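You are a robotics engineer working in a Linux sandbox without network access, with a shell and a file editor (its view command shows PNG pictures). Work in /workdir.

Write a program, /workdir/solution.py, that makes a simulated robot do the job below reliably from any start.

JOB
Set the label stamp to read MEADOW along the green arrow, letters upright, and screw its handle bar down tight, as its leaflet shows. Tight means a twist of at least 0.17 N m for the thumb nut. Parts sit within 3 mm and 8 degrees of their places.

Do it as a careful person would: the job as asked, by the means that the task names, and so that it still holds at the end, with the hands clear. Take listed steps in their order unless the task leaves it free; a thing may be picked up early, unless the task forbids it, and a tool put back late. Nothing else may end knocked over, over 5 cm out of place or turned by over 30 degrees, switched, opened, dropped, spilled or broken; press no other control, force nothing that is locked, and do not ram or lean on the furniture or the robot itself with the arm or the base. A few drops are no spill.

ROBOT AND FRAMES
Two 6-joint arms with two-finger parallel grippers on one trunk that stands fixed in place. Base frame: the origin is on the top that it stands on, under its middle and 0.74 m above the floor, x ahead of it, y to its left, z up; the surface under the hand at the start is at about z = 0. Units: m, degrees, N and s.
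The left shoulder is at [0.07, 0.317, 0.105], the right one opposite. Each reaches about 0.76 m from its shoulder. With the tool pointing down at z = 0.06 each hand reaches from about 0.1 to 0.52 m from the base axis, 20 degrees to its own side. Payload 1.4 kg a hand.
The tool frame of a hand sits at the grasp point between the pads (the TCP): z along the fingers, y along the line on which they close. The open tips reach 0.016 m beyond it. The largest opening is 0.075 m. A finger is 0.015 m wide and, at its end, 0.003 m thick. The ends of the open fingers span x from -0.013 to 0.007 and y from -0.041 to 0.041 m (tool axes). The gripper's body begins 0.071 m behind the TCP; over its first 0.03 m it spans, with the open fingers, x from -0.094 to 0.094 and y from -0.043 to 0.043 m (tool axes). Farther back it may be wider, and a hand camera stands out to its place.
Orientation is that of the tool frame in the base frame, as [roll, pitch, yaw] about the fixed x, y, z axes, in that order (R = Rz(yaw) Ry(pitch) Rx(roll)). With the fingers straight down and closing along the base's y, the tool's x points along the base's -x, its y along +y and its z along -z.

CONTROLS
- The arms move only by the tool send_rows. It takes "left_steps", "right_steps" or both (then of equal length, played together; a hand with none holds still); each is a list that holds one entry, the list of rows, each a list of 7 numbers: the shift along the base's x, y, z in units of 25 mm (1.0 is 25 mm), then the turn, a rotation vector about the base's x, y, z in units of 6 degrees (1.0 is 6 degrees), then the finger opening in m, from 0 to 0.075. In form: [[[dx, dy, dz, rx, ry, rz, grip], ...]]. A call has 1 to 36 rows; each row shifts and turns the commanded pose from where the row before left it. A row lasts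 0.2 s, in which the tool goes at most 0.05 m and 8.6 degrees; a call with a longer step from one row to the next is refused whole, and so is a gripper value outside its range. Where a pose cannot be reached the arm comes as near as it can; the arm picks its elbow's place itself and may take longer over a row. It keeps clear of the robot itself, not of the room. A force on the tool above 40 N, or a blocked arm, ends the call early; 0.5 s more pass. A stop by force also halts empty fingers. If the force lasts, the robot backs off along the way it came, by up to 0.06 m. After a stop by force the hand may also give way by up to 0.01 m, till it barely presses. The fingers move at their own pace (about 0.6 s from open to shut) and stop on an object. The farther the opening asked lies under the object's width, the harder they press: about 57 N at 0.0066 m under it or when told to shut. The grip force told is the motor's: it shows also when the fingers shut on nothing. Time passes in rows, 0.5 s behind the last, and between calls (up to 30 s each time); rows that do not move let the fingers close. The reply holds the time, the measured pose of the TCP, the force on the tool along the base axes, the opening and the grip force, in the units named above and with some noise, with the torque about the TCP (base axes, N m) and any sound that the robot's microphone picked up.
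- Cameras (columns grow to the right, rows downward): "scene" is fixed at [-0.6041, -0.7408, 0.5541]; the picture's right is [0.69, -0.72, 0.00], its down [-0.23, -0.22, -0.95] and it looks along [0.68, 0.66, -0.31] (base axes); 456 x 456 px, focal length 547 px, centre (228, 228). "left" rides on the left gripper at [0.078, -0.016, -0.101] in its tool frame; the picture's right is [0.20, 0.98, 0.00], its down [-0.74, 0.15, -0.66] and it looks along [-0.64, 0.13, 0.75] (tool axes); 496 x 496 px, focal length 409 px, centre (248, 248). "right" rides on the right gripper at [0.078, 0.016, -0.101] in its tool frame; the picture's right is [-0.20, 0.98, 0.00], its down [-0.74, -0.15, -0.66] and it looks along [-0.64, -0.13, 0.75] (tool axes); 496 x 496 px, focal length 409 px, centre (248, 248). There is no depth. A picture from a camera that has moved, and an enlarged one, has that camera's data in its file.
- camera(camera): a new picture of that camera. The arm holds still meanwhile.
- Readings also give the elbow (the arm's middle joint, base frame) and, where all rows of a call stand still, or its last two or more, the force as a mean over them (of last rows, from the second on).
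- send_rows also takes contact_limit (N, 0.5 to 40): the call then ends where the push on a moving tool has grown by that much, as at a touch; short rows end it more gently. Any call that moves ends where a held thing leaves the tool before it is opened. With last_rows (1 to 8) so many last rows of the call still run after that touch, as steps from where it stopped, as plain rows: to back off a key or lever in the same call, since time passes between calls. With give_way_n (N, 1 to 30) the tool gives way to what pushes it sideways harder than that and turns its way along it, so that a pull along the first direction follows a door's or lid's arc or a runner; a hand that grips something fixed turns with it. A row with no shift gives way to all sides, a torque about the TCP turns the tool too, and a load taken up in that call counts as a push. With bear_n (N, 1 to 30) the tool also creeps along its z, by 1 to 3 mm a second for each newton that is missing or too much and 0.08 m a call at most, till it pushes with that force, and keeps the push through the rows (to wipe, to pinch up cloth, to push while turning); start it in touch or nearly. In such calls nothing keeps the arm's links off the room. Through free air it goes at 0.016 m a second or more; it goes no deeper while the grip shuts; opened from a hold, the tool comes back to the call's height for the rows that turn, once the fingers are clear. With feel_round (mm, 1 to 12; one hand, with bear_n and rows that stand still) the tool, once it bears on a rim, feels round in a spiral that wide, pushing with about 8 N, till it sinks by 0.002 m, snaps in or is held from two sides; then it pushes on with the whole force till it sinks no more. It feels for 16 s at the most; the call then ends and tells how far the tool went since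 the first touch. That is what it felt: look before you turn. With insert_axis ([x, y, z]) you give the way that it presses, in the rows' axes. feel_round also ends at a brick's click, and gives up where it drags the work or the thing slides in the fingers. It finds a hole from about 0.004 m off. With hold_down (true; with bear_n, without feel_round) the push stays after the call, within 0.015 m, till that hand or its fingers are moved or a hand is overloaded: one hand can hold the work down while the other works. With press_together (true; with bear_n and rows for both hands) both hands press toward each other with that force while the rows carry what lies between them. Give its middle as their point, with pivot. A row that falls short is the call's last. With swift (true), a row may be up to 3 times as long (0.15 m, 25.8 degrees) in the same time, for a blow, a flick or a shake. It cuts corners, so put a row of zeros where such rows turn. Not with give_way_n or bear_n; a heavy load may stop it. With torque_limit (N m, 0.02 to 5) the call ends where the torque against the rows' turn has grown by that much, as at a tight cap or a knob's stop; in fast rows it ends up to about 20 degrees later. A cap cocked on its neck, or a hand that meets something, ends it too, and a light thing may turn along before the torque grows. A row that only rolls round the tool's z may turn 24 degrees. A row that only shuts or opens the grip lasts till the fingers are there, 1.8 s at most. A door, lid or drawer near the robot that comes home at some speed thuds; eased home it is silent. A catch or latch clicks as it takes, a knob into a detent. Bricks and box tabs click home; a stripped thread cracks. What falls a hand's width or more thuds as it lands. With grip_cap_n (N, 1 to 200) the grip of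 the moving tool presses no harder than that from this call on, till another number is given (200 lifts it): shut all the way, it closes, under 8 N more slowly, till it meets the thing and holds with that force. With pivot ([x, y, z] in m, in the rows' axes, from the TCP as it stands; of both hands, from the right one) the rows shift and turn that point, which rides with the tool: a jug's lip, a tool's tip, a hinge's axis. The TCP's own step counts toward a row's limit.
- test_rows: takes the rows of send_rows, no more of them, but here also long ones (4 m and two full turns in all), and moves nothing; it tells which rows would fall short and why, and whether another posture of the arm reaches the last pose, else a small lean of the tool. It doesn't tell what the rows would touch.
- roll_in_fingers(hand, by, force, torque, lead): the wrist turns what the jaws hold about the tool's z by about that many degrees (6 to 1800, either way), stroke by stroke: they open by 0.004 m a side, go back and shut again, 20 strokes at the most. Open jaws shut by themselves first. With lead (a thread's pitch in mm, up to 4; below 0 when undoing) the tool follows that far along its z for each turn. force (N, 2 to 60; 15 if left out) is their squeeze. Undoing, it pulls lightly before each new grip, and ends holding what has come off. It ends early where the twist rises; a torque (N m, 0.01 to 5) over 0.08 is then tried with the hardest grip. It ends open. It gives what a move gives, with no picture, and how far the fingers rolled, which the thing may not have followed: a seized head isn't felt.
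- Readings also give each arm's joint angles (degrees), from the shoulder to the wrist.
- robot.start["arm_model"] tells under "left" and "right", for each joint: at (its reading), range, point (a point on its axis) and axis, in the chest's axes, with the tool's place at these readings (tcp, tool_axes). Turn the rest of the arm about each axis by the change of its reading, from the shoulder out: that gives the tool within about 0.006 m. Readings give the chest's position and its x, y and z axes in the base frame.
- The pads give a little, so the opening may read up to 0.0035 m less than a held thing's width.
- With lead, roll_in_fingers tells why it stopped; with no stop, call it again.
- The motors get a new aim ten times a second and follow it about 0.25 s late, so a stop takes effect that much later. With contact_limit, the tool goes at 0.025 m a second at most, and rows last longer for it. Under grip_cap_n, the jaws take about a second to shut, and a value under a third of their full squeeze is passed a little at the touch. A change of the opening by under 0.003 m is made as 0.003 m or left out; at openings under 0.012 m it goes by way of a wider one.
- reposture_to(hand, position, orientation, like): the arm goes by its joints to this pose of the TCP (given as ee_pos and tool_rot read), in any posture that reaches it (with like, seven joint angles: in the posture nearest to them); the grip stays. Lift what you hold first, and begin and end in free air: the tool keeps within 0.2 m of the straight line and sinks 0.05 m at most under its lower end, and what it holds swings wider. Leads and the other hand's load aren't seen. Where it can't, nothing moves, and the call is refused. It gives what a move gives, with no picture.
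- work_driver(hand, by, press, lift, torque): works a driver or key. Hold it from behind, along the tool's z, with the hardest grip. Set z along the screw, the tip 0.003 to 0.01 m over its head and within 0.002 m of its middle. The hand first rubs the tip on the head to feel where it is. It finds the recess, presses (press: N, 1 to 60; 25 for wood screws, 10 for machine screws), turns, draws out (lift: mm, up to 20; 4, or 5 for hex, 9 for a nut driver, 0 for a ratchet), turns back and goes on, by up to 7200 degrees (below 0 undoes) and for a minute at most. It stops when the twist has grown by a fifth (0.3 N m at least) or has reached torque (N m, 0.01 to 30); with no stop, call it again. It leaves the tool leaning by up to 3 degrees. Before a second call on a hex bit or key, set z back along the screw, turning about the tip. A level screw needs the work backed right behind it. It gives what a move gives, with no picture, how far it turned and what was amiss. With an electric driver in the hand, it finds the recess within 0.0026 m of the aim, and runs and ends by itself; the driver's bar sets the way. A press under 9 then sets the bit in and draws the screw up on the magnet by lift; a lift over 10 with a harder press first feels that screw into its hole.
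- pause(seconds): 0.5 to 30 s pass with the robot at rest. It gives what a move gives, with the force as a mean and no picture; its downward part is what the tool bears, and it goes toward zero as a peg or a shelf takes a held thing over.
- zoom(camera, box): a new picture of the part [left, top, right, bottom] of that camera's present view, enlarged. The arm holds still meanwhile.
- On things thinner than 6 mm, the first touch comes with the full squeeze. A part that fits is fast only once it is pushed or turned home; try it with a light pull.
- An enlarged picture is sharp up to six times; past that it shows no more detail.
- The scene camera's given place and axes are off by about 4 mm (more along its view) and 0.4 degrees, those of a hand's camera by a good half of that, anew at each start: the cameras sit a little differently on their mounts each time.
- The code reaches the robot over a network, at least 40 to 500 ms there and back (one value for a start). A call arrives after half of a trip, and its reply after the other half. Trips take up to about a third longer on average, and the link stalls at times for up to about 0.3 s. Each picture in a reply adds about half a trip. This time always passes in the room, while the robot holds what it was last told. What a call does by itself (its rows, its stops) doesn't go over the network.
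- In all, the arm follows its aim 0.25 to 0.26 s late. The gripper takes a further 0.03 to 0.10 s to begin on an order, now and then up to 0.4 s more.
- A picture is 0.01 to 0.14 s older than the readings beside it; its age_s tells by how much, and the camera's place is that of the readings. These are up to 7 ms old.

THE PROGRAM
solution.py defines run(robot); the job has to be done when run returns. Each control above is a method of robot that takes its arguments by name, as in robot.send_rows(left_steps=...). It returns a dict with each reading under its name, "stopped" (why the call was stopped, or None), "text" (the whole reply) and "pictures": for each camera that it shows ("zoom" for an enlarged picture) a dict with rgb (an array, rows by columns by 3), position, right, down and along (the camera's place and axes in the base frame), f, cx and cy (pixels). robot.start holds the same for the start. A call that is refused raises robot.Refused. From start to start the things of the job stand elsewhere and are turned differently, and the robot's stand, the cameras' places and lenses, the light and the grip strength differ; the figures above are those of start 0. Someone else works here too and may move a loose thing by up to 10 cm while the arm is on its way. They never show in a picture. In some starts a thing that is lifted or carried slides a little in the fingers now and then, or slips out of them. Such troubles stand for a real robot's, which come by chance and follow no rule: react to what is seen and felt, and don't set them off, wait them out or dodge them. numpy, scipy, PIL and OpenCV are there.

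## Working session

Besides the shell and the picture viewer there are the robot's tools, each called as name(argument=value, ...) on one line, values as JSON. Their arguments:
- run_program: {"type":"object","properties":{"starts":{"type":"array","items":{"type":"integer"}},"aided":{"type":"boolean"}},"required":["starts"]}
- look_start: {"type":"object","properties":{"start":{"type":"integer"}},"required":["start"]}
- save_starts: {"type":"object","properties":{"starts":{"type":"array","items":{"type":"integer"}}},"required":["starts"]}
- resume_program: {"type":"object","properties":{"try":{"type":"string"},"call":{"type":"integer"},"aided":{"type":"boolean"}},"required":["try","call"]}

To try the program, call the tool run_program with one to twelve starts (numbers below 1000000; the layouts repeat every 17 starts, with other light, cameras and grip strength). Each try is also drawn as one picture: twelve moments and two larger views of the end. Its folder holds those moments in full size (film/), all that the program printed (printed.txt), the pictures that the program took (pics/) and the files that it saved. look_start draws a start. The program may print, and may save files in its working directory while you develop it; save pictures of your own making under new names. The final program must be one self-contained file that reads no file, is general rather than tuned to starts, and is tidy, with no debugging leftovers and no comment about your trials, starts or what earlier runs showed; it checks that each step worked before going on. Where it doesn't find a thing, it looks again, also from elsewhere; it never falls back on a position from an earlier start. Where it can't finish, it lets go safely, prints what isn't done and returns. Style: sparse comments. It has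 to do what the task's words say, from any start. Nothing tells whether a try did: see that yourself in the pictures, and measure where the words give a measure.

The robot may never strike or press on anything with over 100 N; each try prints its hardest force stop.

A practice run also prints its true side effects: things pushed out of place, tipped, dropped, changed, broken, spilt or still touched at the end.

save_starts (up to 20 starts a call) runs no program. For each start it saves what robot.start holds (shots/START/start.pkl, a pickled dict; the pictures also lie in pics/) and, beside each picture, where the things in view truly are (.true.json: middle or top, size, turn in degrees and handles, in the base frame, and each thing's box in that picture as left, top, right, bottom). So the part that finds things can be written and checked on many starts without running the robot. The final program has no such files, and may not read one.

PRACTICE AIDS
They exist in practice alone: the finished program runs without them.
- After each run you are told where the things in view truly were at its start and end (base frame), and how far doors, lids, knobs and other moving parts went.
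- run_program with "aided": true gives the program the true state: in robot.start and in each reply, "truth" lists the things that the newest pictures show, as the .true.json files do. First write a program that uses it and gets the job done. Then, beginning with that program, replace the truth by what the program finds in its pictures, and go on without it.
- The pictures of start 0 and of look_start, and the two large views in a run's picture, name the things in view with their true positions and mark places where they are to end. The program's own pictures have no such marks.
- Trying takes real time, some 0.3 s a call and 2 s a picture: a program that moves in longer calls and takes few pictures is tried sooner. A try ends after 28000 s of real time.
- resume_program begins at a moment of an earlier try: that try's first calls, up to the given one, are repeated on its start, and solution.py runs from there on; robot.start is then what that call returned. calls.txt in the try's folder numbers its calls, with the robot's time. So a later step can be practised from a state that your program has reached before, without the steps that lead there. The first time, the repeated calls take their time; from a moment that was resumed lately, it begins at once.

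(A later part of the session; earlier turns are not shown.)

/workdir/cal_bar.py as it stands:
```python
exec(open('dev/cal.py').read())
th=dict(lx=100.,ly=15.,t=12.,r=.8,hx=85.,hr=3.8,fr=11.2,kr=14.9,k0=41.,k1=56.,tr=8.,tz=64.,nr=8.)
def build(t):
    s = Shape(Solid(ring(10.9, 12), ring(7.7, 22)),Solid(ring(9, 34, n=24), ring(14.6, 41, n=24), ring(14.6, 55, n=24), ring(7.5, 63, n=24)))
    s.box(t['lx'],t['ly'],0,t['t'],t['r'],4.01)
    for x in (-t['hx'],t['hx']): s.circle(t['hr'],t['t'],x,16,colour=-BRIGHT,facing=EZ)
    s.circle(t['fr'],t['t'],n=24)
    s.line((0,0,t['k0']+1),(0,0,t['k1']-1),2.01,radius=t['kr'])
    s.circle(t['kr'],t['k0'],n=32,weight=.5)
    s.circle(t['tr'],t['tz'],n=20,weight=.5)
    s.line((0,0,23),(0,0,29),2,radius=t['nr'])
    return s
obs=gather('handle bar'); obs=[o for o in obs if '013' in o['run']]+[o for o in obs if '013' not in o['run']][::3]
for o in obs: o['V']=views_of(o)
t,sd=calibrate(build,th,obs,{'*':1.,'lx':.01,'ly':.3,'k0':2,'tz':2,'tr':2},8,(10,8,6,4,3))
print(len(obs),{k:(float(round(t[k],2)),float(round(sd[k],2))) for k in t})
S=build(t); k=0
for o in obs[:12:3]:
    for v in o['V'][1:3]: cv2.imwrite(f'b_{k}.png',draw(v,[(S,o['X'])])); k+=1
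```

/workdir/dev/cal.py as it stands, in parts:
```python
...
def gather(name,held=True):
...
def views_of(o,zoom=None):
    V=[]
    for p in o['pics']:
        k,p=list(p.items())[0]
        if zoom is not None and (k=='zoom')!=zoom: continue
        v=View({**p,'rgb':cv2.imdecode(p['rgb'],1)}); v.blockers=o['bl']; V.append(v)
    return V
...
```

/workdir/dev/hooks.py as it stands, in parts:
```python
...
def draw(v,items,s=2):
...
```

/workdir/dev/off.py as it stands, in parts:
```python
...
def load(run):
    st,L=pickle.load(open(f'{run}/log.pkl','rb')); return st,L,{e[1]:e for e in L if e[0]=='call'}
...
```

```bash
cd /workdir && cat dev/hooks.py dev/truth.py dev/off.py dev/cal.py dev/cal_block.py dev/cal_bar.py dev/x1.py dev/x2.py dev/x3.py
```

```text
# ======== dev hooks
import pickle, time, traceback
np.set_printoptions(linewidth=200, suppress=True, precision=2)
LOG=[]; NPIC=[0]; RB=[None]
def slim(r):
    r=dict(r); r.pop('arm_model',None)
    if r.get('pictures'): r['pictures']={k:{**p,'rgb':cv2.imencode('.png',np.asarray(p['rgb']))[1]} for k,p in r['pictures'].items()}
    return r
class Proxy:
    def __init__(s,r): s._r=r; s.start=r.start; s.Refused=r.Refused; s.n=0; s.t=0; s.truth=r.start.get('truth'); s.last=r.start; RB[0]=s
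    def __getattr__(s,name):
        f=getattr(s._r,name)
        def call(**k):
            r=f(**k); s.n+=1; s.t=r.get('t',s.t); s.last=r
            if r.get('pictures'): NPIC[0]+=1; s.truth=r.get('truth')
            LOG.append(('call',s.n,name,k,slim(r)))
            if r.get('stopped'): say('STOPPED',name,r['stopped'])
            return r
        return call
def say(*a): print(f'[{RB[0].n} {RB[0].t:.0f}s]',*a)
def dump(): pickle.dump((RB[0].start,LOG),open('log.pkl','wb'))
def g6(d): return np.r_[d[:3]/MM,d[3:]/DEG]
def draw(v,items,s=2):
    im=cv2.resize(v.rgb[...,::-1],None,fx=s,fy=s,interpolation=cv2.INTER_CUBIC)
    for sh,X in items:
        rows,uv,n=v.edges(sh,X)
        if not len(rows): continue
        d,st=v.measure(rows,uv,n,2)
        for u,a,b in zip(uv,d,st):
            col=(0,255,0) if b>.3 and abs(a)<.6 else (0,255,255) if b>.3 and abs(a)<1.2 else (0,0,255)
            cv2.circle(im,tuple(np.int32(((u+.5)*s-.5)*16)),20,col,-1,cv2.LINE_AA,4)
    return im
_fit=Fit.__init__
def _f(s,views,shape,*a,**k): s.views,s.shape=views,shape; _fit(s,views,shape,*a,**k); FITS.append(s); del FITS[:-8]
FITS=[]; Fit.__init__=_f
def snap(fit,tag): cv2.imwrite(f'd{RB[0].n:04d}_{tag}.jpg',draw(fit.views[-1],[(fit.shape,fit.X)]),[cv2.IMWRITE_JPEG_QUALITY,80])
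VERB=1
def wrap_(cls,name,after=None,before=None):
    if not hasattr(cls,name): return
    f=getattr(cls,name)
    def g(s,*a,**k):
        st=before(s,*a,**k) if before else None
        r=f(s,*a,**k)
        if after: after(s,r,st,*a,**k)
        return r
    setattr(cls,name,g)
def _lb(s,arm,thing,fit,*a):
    X,H=s.belief.expect(arm,thing); return g6(gap(X,fit.X))
def _la(s,r,st,arm,thing,fit,*a):
    LOG.append(('learn',RB[0].n,arm.hand,thing.name,s.things.index(thing),arm.q.copy(),arm.slack.copy(),fit.X,getattr(fit,'info',None),fit.share,r,arm.mount,thing.pose if thing.known else None,arm.width))
    say('see',arm.hand[0],thing.name,'ok' if r else 'FAIL',f'{fit.share:.2f} n{fit.count:.0f}',st.round(1)); snap(fit,thing.name.replace(' ','')+('' if r else '_FAIL'))
wrap_(Bench,'learn',_la,_lb)
def _ha(s,r,st,arm,*a):
    f=[f for f in FITS if np.allclose(arm.mount@f.X,arm.hold)][-1]
    LOG.append(('hold',RB[0].n,arm.hand,arm.load.name,f.X,f.share,arm.width,arm.mount))
    D=arm.hold@inv(st); say('hold',arm.load.name,f'{f.share:.2f} w{arm.width/MM:.1f}',((carry(arm.hold,arm.load.middle)-carry(st,arm.load.middle))/MM).round(1),(unrot(D[:3,:3])/DEG).round(1)); snap(f,'hold')
wrap_(Bench,'check_hold',_ha,lambda s,arm,*a:arm.hold.copy())
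wrap_(Arm,'settle',lambda s,r,st,T,p,w,above=0,**k:say('settle',RB[0].n-st[0],'moves',st[1].round(1),'->',g6(s.miss(T,p,s.q)).round(1)),lambda s,T,p,*a,**k:(RB[0].n,g6(s.miss(T,p,s.q))))
def _fa(s,r,st,path,*a,**k): LOG.append(('follow',RB[0].n,s.hand,st,np.array(path[-1]),s.q.copy(),a,k,s.lag.copy()))
wrap_(Arm,'follow',_fa,lambda s,*a,**k:s.q.copy())
wrap_(Job,'push',lambda s,r,st,arm,*a,**k:say('push short',round(r/MM,1),'calls',RB[0].n-st,RB[0].last.get(arm.hand+'_contact_force')),lambda s,*a,**k:RB[0].n)
def _pa(s,r,st,thing,*a,**k):
    arm,k,goal,stop=r; T=thing.pose@GRASPS[thing.kind].poses[k]
    say('PLAN',thing.name,arm.hand,'at',thing.centre.round(3),'up',thing.pose[2,:3].round(1),'head',round(bearing(-T[:3,0])),'lean',round(np.degrees(np.arcsin(-T[2,0]))),'goal' if stop is None else ('stop',stop[:2,3].round(2),stop[2,:3].round(1)),f'{time.time()-st:.1f}s')
wrap_(Job,'plan',_pa,lambda *a,**k:time.time())
_sb=Setback.__init__
def _s(s,*a): _sb(s,*a); say('SETBACK',*a)
Setback.__init__=_s
def _ia(s,r,st,dq): LOG.append(('inch',RB[0].n,s.hand,st,dq,s.q-st,s.trim.copy()))
wrap_(Arm,'inch',_ia,lambda s,*a,**k:s.q.copy())
def from_truth(job,T):
    by=lambda n:[t for t in T if t['name']==n]
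    P=lambda t,z=0:pose(rz(t['yaw']),[*t['centre'][:2],z])
    job.frame.put(P(by('stamp frame')[0],PLATE_TOP*MM),3*MM,1)
    job.holder.put(P(by('letter holder')[0]),3*MM,1)
    job.leaflet.put(P(by('stamp leaflet')[0])@shift(y=-.0965),3*MM,1)
    job.bar.put(P(by('handle bar')[0]),3*MM,1)
    for b,t in zip(job.blocks,by('letter block')): b.put(P(t),3*MM,1)
    for b,t in zip(job.nuts,by('thumb nut')): b.put(P(t),3*MM,1)
def calib(job):
    for arm in job.arms:
        m=arm.mount; say('mount',arm.find_mount(),g6(gap(m,arm.mount)))
    for arm in job.arms[::-1]:
        job.use(arm)
        az=bearing(job.frame.centre-arm.chain.base); d=norm((job.frame.centre-arm.chain.base)[:2])
        for da,roll,sh in ((0,0,15),(12,-45,20),(-12,45,20)):
            q=np.array([az+da,sh,-10,-15,0,roll*0.0+(-da*3)]); job.travel(arm,arm.tool(q))
            v=arm.see()
            for t in (job.frame,*job.parts):
                uv=v.project(carry(inv(arm.camera()),t.centre))
                if v.inside(uv,30) and uv[1]<260: job.sight(arm,t,[v] if t.radius>.05 else [job.close_up(arm,v,carry(inv(arm.camera()),t.centre),.06)])
        say(arm.hand,job.belief.x[arm.part][:18])
import pickle,time,glob,sys
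for f in sorted(glob.glob('/workdir/src/[0-9]_*.py')): exec(open(f).read())
exec('def draw'+open('/workdir/dev/hooks.py').read().split('def draw')[1].split('_fit=')[0])
sys.path.insert(0,'/workdir')
from mont import mont
np.set_printoptions(linewidth=220,suppress=True,precision=2)
def g6(d): return np.r_[d[:3]/MM,d[3:]/DEG]
def load(run):
    st,L=pickle.load(open(f'{run}/log.pkl','rb')); return st,L,{e[1]:e for e in L if e[0]=='call'}
def pic(call):
    p=list(call[4]['pictures'].values())[0]; return {**p,'rgb':cv2.imdecode(p['rgb'],1)}
def readq(K,r,h): return K.ik(pose(Rotation.from_euler('xyz',r[h+'_tool_rot'],degrees=True).as_matrix(),r[h+'_ee_pos']))
def plot(panels,out='p.png',cols=3,size=420):
    """panels: (title,[(x,y,style)],xlim,ylim)"""
    ims=[]; COL={'b':(200,60,0),'r':(0,0,220),'g':(0,150,0),'k':(0,0,0),'m':(200,0,200),'c':(200,180,0)}
    for p in panels:
        t,S=p[:2]; ax=np.concatenate([np.ravel(s[0]) for s in S]); ay=np.concatenate([np.ravel(s[1]) for s in S])
        xl=p[2] if len(p)>2 and p[2] else (ax.min(),ax.max()+1e-9); yl=p[3] if len(p)>3 else (ay.min(),ay.max()+1e-9)
        im=np.full((size,size,3),255,np.uint8)
        f=lambda x,y:(int(30+(x-xl[0])/(xl[1]-xl[0])*(size-40)),int(size-20-(y-yl[0])/(yl[1]-yl[0])*(size-40)))
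        for k,l in enumerate((xl,yl)):
            st=10**np.floor(np.log10((l[1]-l[0])/2.5)); st*=[1,2,5][int((l[1]-l[0])/st>9)+int((l[1]-l[0])/st>18)]
            for v in np.arange(np.ceil(l[0]/st)*st,l[1],st):
                a,b=(f(v,yl[0]),f(v,yl[1])) if k==0 else (f(xl[0],v),f(xl[1],v))
                cv2.line(im,a,b,(215,)*3); cv2.putText(im,f'{round(v,6):g}',(a[0]-8,size-5) if k==0 else (0,a[1]+4),0,.35,(0,0,0))
        for x,y,s in S:
            P=[f(a,b) for a,b in zip(x,y)]
            if '-' in s: cv2.polylines(im,[np.int32(P)],False,COL[s[0]],1,cv2.LINE_AA)
            if '.' in s:
                for q in P: cv2.circle(im,q,2,COL[s[0]],-1)
        cv2.putText(im,str(t),(35,14),0,.5,(0,0,0)); ims.append(im)
    while len(ims)%cols: ims.append(ims[0]*0+255)
    cv2.imwrite(out,np.vstack([np.hstack(ims[i:i+cols]) for i in range(0,len(ims),cols)]))
exec(open('/workdir/dev/off.py').read())
import os
RUNS=['runs/009_start5','runs/010_start2','runs/010_start5','runs/013_start1','runs/013_start6','runs/013_start9']
def gather(name,held=True):
    out=[]
    for run in RUNS:
        st,L,C=load(run)
        for e in L:
            if e[0]=='learn' and e[3]==name and e[10]: n,X,w,mount=e[1],e[7],e[13],e[11]
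            elif e[0]=='hold' and e[3]==name and held: n,X,w,mount=e[1],e[4],e[6],e[7]
            else: continue
            a=n
            while C[a-1][2] in('camera','zoom'): a-=1
            b=n
            while b+1 in C and C[b+1][2]=='zoom': b+=1
            ps=[]
            for k in range(a,b+1):
                ps.append(C[k][4]['pictures'])
            bl=[(s,inv(mount),1.5*MM) for s in gripper_solids(w)]
            hold=[x for x in L if x[0]=='hold' and a<=x[1]<=b and x[3]!=name]
            if hold:
                sh=block_shape('M') if 'letter' in hold[0][3] else bar_shape() if 'bar' in hold[0][3] else nut_shape()
                bl+=[(s,hold[0][4],1.5*MM) for s in sh.solids]
            out.append(dict(run=run,n=n,X=X,pics=ps,bl=bl,kind=e[0],loaded=bool(hold)))
    return out
def views_of(o,zoom=None):
    V=[]
    for p in o['pics']:
        k,p=list(p.items())[0]
        if zoom is not None and (k=='zoom')!=zoom: continue
        v=View({**p,'rgb':cv2.imdecode(p['rgb'],1)}); v.blockers=o['bl']; V.append(v)
    return V
_out=Shape.outline
Shape.outline=lambda s,eye:np.c_[_out(s,eye),np.arange(len(s.rows))]
LOOSE=np.diag([5*MM]*3+[5*DEG]*3)**2
def calibrate(build,th,obs,sig,iters=4,reach=(6,4,3)):
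    keys=list(th); t0=np.array([th[k] for k in keys],float); t=t0.copy(); sg=np.array([sig.get(k,sig['*']) for k in keys])
    for it in range(iters):
        S=build(dict(zip(keys,t))); Sd=[build(dict(zip(keys,t+1e-5*e))) for e in np.eye(len(t))]
        A=np.diag(1/sg**2); b=-(t-t0)/sg**2; sh=[]; es=[]
        for o in obs:
            V=o['V']; r=reach[min(it,len(reach)-1)]
            f=Fit(V,S,o['X'],o['X'],LOOSE,(8,6,4,3) if it==0 else (4,3)); 
            if f.share<.45: continue
            o['X']=X=f.X; sh.append(f.share); eye=inv(X)[:3,3]; P0=S.outline(eye)[:,:3]
            dP=np.stack([(s.outline(eye)[:,:3]-P0)/1e-5 for s in Sd],-1)
            Js=[];E=[];W=[]
            for v in V:
                rows,uv,n=v.edges(S,X)
                if len(rows)<3: continue
                rr=int(np.clip(r*v.f/2000,2,r)); e,clear=v.measure(rows,uv,n,rr); P=carry(X,rows[:,:3]); z=v.f/P[:,2]
                d=np.c_[n,-(n*P[:,:2]).sum(1)/P[:,2]]*z[:,None]@X[:3,:3]
                Js.append(np.c_[d,np.cross(rows[:,:3],d),np.einsum('ni,nik->nk',d,dP[rows[:,14].astype(int)])]); E.append(e)
                W.append(clear/(1+(e/(.5*rr))**2)**2/np.hypot(.3,.03*MM*z)**2/4); es.append((e/z/MM)[clear>.5])
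            J,e,w=np.vstack(Js),np.concatenate(E),np.concatenate(W)
            H=(J.T*w)@J; g=J.T@(w*e); Hp=np.linalg.inv(H[:6,:6]+np.linalg.inv(LOOSE))
            A+=H[6:,6:]-H[6:,:6]@Hp@H[:6,6:]; b+=g[6:]-H[6:,:6]@Hp@g[:6]
        t+=np.linalg.solve(A,b)
        print(it,len(sh),'share',np.round(np.mean(sh),3),'med|e| mm',np.round(np.median(np.abs(np.concatenate(es))),3))
    return dict(zip(keys,t)),dict(zip(keys,np.sqrt(np.diag(np.linalg.inv(A)))))
def run(robot):
    robot=Proxy(robot); job=Job(robot)
    try:
        from_truth(job,robot.start['truth']); calib(job)
        for i in range(6):
            for k in range(3):
                try: job.set_letter(i); say('SEATED',i,job.blocks[i].seated); break
                except Setback: 
                    if not job.blocks[i].known or any(a.load for a in job.arms): raise
        job.set_bar(); say('SEATED bar',job.bar.seated)
    except Exception: print(traceback.format_exc())
    for a in job.arms: say(a.hand,job.belief.x[a.part],a.lag)
    dump()
def tr(robot):
    for t in robot.truth or []:
        if t['name'] in('thumb nut','handle bar'): say('   truth',{k:v for k,v in t.items() if k not in('box','size')})
def run(robot):
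    robot=Proxy(robot); job=Job(robot)
    try:
        from_truth(job,robot.start['truth']); calib(job)
        job.set_bar(); say('SEATED bar',job.bar.seated)
        for nut,x in zip(job.nuts,(-85,85)):
            places=np.array([pose(rz(a),np.array([x,0,STUD_TOP])*MM) for a in range(0,360,15)])
            arm,place=job.fetch(nut,places,0.008)
            T=job.line_up(arm,place,0.015,0.4*MM)
            job.push(arm,T,1.0*MM); say(robot.last['text'])
            v=arm.see(); job.check_hold(arm,v); tr(robot)
            for k in range(8):
                r=arm.note(robot.roll_in_fingers(hand=arm.hand,by=720,force=15,lead=1.0,torque=0.25)); say(r['text'])
                v=arm.see(); job.close_up(arm,v,carry(inv(arm.mount),TIP/2),0.03); tr(robot)
                if r['stopped']: break
            arm.aim=None; job.release(arm); arm.see(); tr(robot)
    except Exception: print(traceback.format_exc())
    for a in job.arms: say(a.hand,job.belief.x[a.part],a.lag,a.trim)
    dump()
def run(robot):
    robot=Proxy(robot); h='right'
    def nut():
        robot.camera(camera=h); return [(t['centre'],t['yaw']) for t in robot.truth if t['name']=='thumb nut' and t['centre'][1]<0]
    R=Rotation.from_euler('xyz',robot.start[h+'_tool_rot'],degrees=True).as_matrix(); z=R[:,2]; S=[0]
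    def go(d,g,still=3,**o):
        n=int(abs(d)/8)+1; S[0]+=d
        r=robot.send_rows(right_steps=[[[0,0,0,*(z*d/n/6).tolist(),g]]*n+[[0,0,0,0,0,0,g]]*still],**o)
        Q=Rotation.from_euler('xyz',r[h+'_tool_rot'],degrees=True).as_matrix()
        say('cmd',S[0],'got',round(unrot(Q@R.T)@z/DEG,1),'F',r[h+'_contact_force'],'T',r[h+'_wrist_torque'],'w',r[h+'_grip_width'],r[h+'_grasp_force'],[l for l in r['text'].split('\n') if not l.startswith(('left_','right_','chest','t:','right joints'))])
        return r
    try:
        say(nut())
        go(0,.032); go(-90,.032)
        for F in (10,20,35,57):
            go(0,.032); go(0,0,grip_cap_n=F); say('GRIP',F)
            for k in range(12):
                go(2.5,0)
                if k%3==2: say(nut())
            go(-8,0); say(nut())
    except Exception: print(traceback.format_exc())cat: dev/cal_block.py: No such file or directory
cat: dev/cal_bar.py: No such file or directory
```

```bash
cd /workdir && cat cal_block.py cal_bar.py cal_frame.py; cat a.txt b.txt; python3 -c "
import pickle,numpy as np
np.set_printoptions(linewidth=200,suppress=True,precision=2)
for c in 'MEADOW':
    d=pickle.load(open(f'cal_{c}.pkl','rb'))
    print(c,type(d))
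    if isinstance(d,dict):
        for k,v in d.items():
            if k=='O':
                for o in v: print(np.round(np.array(o),2).ravel().tolist())
            elif not k[0].isdigit(): print(k, v if not isinstance(v,dict) else {a:round(b,2) for a,b in v.items() if not any(ch.isdigit() for ch in a)})
"; cat dev/x4.py
```

```text
exec(open('dev/cal.py').read())
def oval(x,y,a,b,a0,a1,n):
    t=np.linspace(a0,a1,n)*DEG; return np.c_[x+a*np.cos(t),y+b*np.sin(t)]
res={}
for c in sys.argv[1]:
    top,front,outl=GLYPHS[c]; mid=np.array([max(outl[0][::2])/2,50])
    O=[(np.reshape(o,(-1,2))-mid)/100*top+[0,2.35] for o in outl]
    if c=='O': O=[oval(0,2.35,6.7,6.85,0,337.5,16),oval(0,2.35,4.0,4.7,360,30,12)]
    th=dict(r=1.,sh=SHANK,sw=8.15,sz=2.8,ux=6.9,u0=-9.3,u1=-7.3,fs=front/top,fx=0.,fz=25.7)
    for i,o in enumerate(O):
        for j,p in enumerate(o): th[f'{i}x{j}']=p[0]; th[f'{i}y{j}']=p[1]
    def build(t):
        s=Shape(Solid(corners((-8.15,8.15),(-8.15,8.15),(2.8,SHANK)),rect(-6.8,6.8,-6.8,6.8,0)))
        s.box(10,12,t['sh'],34,t['r'],1.97); w=t['sw']
        s.loop(rect(-w,w,-w,w,t['sz']),1.93,weight=.5)
        for x,y,_ in rect(-w,w,-w,w,0): s.line((x,y,t['sz']),(x,y,t['sh']),1.9)
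        ink=-BRIGHT if c=='E' else BRIGHT
        for i,o in enumerate(O):
            u=np.array([t[f'{i}x{j}'] for j in range(len(o))]); v=np.array([t[f'{i}y{j}'] for j in range(len(o))])
            s.loop(np.c_[u,v,0*u+34],.7,trim=.3,colour=ink,facing=EZ)
            s.loop(np.c_[u*t['fs']+t['fx'],0*u-12,t['fz']+(v-2.35)*t['fs']],.7,trim=.3,colour=ink,facing=-EY)
        s.loop(rect(-t['ux'],t['ux'],t['u0'],t['u1'],34),1.21,colour=ink,facing=EZ,trim=.4)
        return s
    obs=gather('letter '+c)
    for o in obs: o['V']=views_of(o,True)
    obs=[o for o in obs if o['V']]
    t,sd=calibrate(build,th,obs,{'*':.3,'fs':.05,'sh':1,'sz':1,'r':1},5)
    print(c,len(obs),{k:(round(t[k],2),round(sd[k],2)) for k in list(t)[:10]})
    res=dict(t=t,O=[np.array([[t[f'{i}x{j}'],t[f'{i}y{j}']] for j in range(len(o))]) for i,o in enumerate(O)])
    print([o.round(2).tolist() for o in res['O']]); pickle.dump(res,open(f'cal_{c}.pkl','wb'))
    S=build(t); o=obs[-1]; v=max(o['V'],key=lambda v:len(v.edges(S,o['X'])[0])); cv2.imwrite(f'c_{c}.png',draw(v,[(S,o['X'])]))
exec(open('dev/cal.py').read())
th=dict(lx=100.,ly=15.,t=12.,r=.8,hx=85.,hr=3.8,fr=11.2,kr=14.9,k0=41.,k1=56.,tr=8.,tz=64.,nr=8.)
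def build(t):
    s = Shape(Solid(ring(10.9, 12), ring(7.7, 22)),Solid(ring(9, 34, n=24), ring(14.6, 41, n=24), ring(14.6, 55, n=24), ring(7.5, 63, n=24)))
    s.box(t['lx'],t['ly'],0,t['t'],t['r'],4.01)
    for x in (-t['hx'],t['hx']): s.circle(t['hr'],t['t'],x,16,colour=-BRIGHT,facing=EZ)
    s.circle(t['fr'],t['t'],n=24)
    s.line((0,0,t['k0']+1),(0,0,t['k1']-1),2.01,radius=t['kr'])
    s.circle(t['kr'],t['k0'],n=32,weight=.5)
    s.circle(t['tr'],t['tz'],n=20,weight=.5)
    s.line((0,0,23),(0,0,29),2,radius=t['nr'])
    return s
obs=gather('handle bar'); obs=[o for o in obs if '013' in o['run']]+[o for o in obs if '013' not in o['run']][::3]
for o in obs: o['V']=views_of(o)
t,sd=calibrate(build,th,obs,{'*':1.,'lx':.01,'ly':.3,'k0':2,'tz':2,'tr':2},8,(10,8,6,4,3))
print(len(obs),{k:(float(round(t[k],2)),float(round(sd[k],2))) for k in t})
S=build(t); k=0
for o in obs[:12:3]:
    for v in o['V'][1:3]: cv2.imwrite(f'b_{k}.png',draw(v,[(S,o['X'])])); k+=1
exec(open('dev/cal.py').read())
th=dict(px=100.,py=22.,pitch=22.,ri=8.35,zi=-1.2,ro=9.55,sx=85.,cr=6.95,ct=17.45,sr=2.9,st=43.2,tr=1.85,a0=-17.46,a1=-15.54,ax=55.35,at=63.9,aw=4.15,ay=-16.5,ae=-64.5)
def build(t):
    studs = [Solid(ring(r, 0, x), ring(r, z, x)) for x in (-STUD_X, STUD_X) for r, z in ((6.9, COLLAR_TOP-.3), (2.8, STUD_TOP-1))]
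    s = Shape(Solid(corners((-112, 112), (-34, 34), (-PLATE_TOP, -2))), *studs)
    s.loop(rect(-t['px'],t['px'],-t['py'],t['py'],0), 4.01, colour=BRIGHT, facing=EZ)
    for i in range(6):
        x=(i-2.5)*t['pitch']
        s.loop(rect(x-t['ri'],x+t['ri'],-t['ri'],t['ri'],t['zi']),3.01,trim=2,colour=-BRIGHT,facing=EZ)
        s.loop(rect(x-t['ro'],x+t['ro'],-t['ro'],t['ro'],0),3.01,trim=2,facing=EZ)
    s.loop([(t['ax'],t['ay']-t['aw'],0),(t['at'],t['ay'],0),(t['ax'],t['ay']+t['aw'],0)],1.5,colour=GREEN,facing=EZ)
    s.line((-64,t['a0'],0),(54,t['a0'],0),5,colour=GREEN,facing=EZ); s.line((54,t['a1'],0),(-64,t['a1'],0),5,colour=GREEN,facing=EZ)
    s.line((t['ae'],t['a1'],0),(t['ae'],t['a0'],0),.5,trim=.6,colour=GREEN,facing=EZ)
    for x in (-t['sx'],t['sx']):
        s.line((x,0,0),(x,0,t['ct']),3,radius=t['cr']); s.line((x,0,t['ct']),(x,0,t['st']-1),3,radius=t['sr'])
        s.circle(t['cr'],t['ct'],x,20); s.circle(t['cr'],0,x,20); s.circle(t['tr'],t['st'],x,10)
    return s
obs=[o for o in gather('frame') if '013' in o['run']]
for o in obs: o['V']=views_of(o)
t,sd=calibrate(build,th,obs,{'*':.6,'px':.01,'py':.3,'ae':1.5},6,(4,3))
print(len(obs),{k:(float(round(t[k],2)),float(round(sd[k],2))) for k in t})
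S=build(t); k=0
for o in obs[::4]:
    for v in o['V'][1:3]: cv2.imwrite(f'f_{k}.png',draw(v,[(S,o['X'])])); k+=1
0 31 share 0.887 med|e| mm 0.107
1 31 share 0.906 med|e| mm 0.073
2 31 share 0.909 med|e| mm 0.068
3 31 share 0.909 med|e| mm 0.068
4 31 share 0.909 med|e| mm 0.068
5 31 share 0.909 med|e| mm 0.067
31 {'px': (100.0, 0.01), 'py': (22.1, 0.0), 'pitch': (21.99, 0.0), 'ri': (8.27, 0.0), 'zi': (-1.33, 0.01), 'ro': (9.51, 0.0), 'sx': (84.99, 0.01), 'cr': (6.98, 0.0), 'ct': (17.28, 0.01), 'sr': (2.99, 0.01), 'st': (43.26, 0.02), 'tr': (2.01, 0.01), 'a0': (-17.73, 0.01), 'a1': (-15.71, 0.01), 'ax': (56.05, 0.02), 'at': (65.13, 0.05), 'aw': (4.39, 0.02), 'ay': (-16.76, 0.01), 'ae': (-64.84, 0.03)}
0 24 share 0.72 med|e| mm 0.121
1 24 share 0.756 med|e| mm 0.109
2 24 share 0.811 med|e| mm 0.097
3 24 share 0.886 med|e| mm 0.097
4 24 share 0.897 med|e| mm 0.068
5 24 share 0.9 med|e| mm 0.06
6 24 share 0.902 med|e| mm 0.06
7 24 share 0.908 med|e| mm 0.06
24 {'lx': (100.0, 0.01), 'ly': (13.99, 0.01), 't': (11.88, 0.06), 'r': (0.3, 0.06), 'hx': (84.35, 0.03), 'hr': (3.54, 0.01), 'fr': (10.84, 0.01), 'kr': (14.82, 0.01), 'k0': (41.85, 0.08), 'k1': (56.0, 1.0), 'tr': (7.96, 0.01), 'tz': (63.82, 0.08), 'nr': (8.34, 0.03)}
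M <class 'dict'>
t {'r': np.float64(0.78), 'sh': np.float64(17.04), 'sw': np.float64(8.09), 'sz': np.float64(2.89), 'ux': np.float64(6.93), 'fs': np.float64(0.94), 'fx': np.float64(-0.07), 'fz': np.float64(25.21)}
[-6.1, -3.48, -3.76, -3.48, -3.91, 5.86, -1.04, -3.48, 0.89, -3.48, 3.75, 5.79, 3.62, -3.48, 5.96, -3.49, 5.96, 8.36, 2.57, 8.36, -0.04, -0.15, -2.7, 8.36, -6.11, 8.37]
E <class 'dict'>
t {'r': np.float64(0.75), 'sh': np.float64(17.17), 'sw': np.float64(8.04), 'sz': np.float64(3.02), 'ux': np.float64(6.81), 'fs': np.float64(0.79), 'fx': np.float64(0.0), 'fz': np.float64(25.27)}
[-5.43, -4.54, 5.97, -4.53, 5.96, -2.42, -2.61, -2.44, -2.61, 1.5, 4.94, 1.5, 4.94, 3.61, -2.61, 3.6, -2.61, 7.35, 5.56, 7.35, 5.56, 9.49, -5.43, 9.47]
A <class 'dict'>
t {'r': np.float64(0.72), 'sh': np.float64(17.16), 'sw': np.float64(8.07), 'sz': np.float64(3.17), 'ux': np.float64(6.97), 'fs': np.float64(0.85), 'fx': np.float64(0.05), 'fz': np.float64(25.21)}
[-6.86, -4.42, -3.88, -4.41, -2.67, -0.91, 2.44, -0.9, 3.64, -4.41, 6.59, -4.41, 1.6, 9.29, -1.84, 9.28]
[-1.98, 1.3, -0.12, 6.9, 1.74, 1.31]
D <class 'dict'>
t {'r': np.float64(0.62), 'sh': np.float64(16.96), 'sw': np.float64(8.09), 'sz': np.float64(2.47), 'ux': np.float64(6.95), 'fs': np.float64(0.84), 'fx': np.float64(-0.14), 'fz': np.float64(25.07)}
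[-5.96, -4.41, 0.54, -4.42, 3.3, -3.64, 5.62, -1.21, 6.44, 2.55, 5.62, 6.29, 3.21, 8.6, 0.05, 9.34, -5.95, 9.32]
[-3.0, -2.11, -3.0, 7.04, 0.25, 7.01, 2.53, 5.81, 3.49, 2.55, 2.51, -0.84, 0.4, -2.1]
O <class 'dict'>
t {'r': np.float64(0.86), 'sh': np.float64(16.9), 'sw': np.float64(8.07), 'sz': np.float64(2.03), 'ux': np.float64(6.93), 'fs': np.float64(0.87), 'fx': np.float64(-0.18), 'fz': np.float64(25.26)}
[6.43, 2.35, 6.06, 5.05, 4.77, 7.27, 2.62, 8.62, -0.02, 9.02, -2.7, 8.62, -4.84, 7.28, -6.13, 5.12, -6.51, 2.36, -6.06, -0.37, -4.73, -2.5, -2.59, -3.8, 0.0, -4.17, 2.56, -3.75, 4.66, -2.43, 5.99, -0.28]
[3.65, 2.4, 3.21, -0.0, 1.96, -1.51, -0.02, -2.0, -1.98, -1.52, -3.3, 0.0, -3.76, 2.38, -3.36, 4.81, -2.07, 6.35, -0.01, 6.85, 1.99, 6.33, 3.25, 4.77]
W <class 'dict'>
t {'r': np.float64(0.58), 'sh': np.float64(17.02), 'sw': np.float64(8.12), 'sz': np.float64(2.77), 'ux': np.float64(6.97), 'fs': np.float64(0.95), 'fx': np.float64(-0.13), 'fz': np.float64(25.01)}
[-4.52, -2.75, -1.83, -2.76, -0.07, 5.19, 1.69, -2.75, 4.38, -2.75, 7.09, 7.65, 4.75, 7.64, 3.05, -0.47, 1.28, 7.64, -1.32, 7.64, -3.11, -0.54, -4.85, 7.62, -7.2, 7.64]
def run(robot):
    robot=Proxy(robot); job=Job(robot)
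    try:
        from_truth(job,robot.start['truth']); calib(job)
        rng=np.random.default_rng(1)
        for arm in job.arms:
            job.use(arm)
            for t in (*job.parts,job.frame):
                if t.kind in('block','nut') and (t.centre[1]>0)!=(arm.side>0): continue
                done=0
                for k in range(60):
                    big=t.radius>.05
                    off=rng.uniform(-.06,.06) if t.kind=='frame' else 0
                    h=rng.uniform(0,360)
                    p=carry(t.pose,t.middle+[off,0,0]); p[2]=0.115 if t.kind!='bar' else 0.1
                    R=rz(h)@ry(-rng.uniform(-15,20))@DOWN
                    T=pose(R,p); C=T@arm.mount; d=C[:3,2]+C[:3,1]*-.25; hit=C[:3,3]+d*(carry(t.pose,t.middle)[2]-C[2,3])/d[2]
                    T=shift(*(p-hit)[:2])@T
                    if arm.chain.margin(arm.joints(T))<5 or np.isinf(job.ground().hand_cost(T[None],.075,arm.mount[:3,3])[0]): continue
                    try: job.travel(arm,T)
                    except Setback: continue
                    v=arm.see()
                    if not job.sight(arm,t,[v],0.01): break
                    X=inv(arm.camera())@t.pose
                    for P in ([t.middle] if not big else [[-.08,0,.015],[0,0,.03 if t.kind=='bar' else 0],[.08,0,.015]]):
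                        c=carry(X,P)
                        if v.inside(v.project(c),10): job.close_up(arm,v,c,0.028 if not big else 0.045)
                    done+=1
                    if done>=(3 if t.kind=='nut' else 4): break
    except Exception: print(traceback.format_exc())
    dump()
```

```bash
cd /workdir && cat > t20.py <<'EOF'
exec(open('dev/cal.py').read())
obs=gather('thumb nut')
print(len(obs))
ims=[]
for o in obs:
    V=views_of(o,True)
    if V:
        ims.append(draw(V[-1],[],1))
print(len(ims))
ims=[cv2.resize(i,(400,400)) for i in ims[::max(1,len(ims)//12)][:12]]
cv2.imwrite('p.png',np.vstack([np.hstack(ims[i:i+4]) for i in (0,4,8)]))
EOF
python3 t20.py
```

```text
43
39
```

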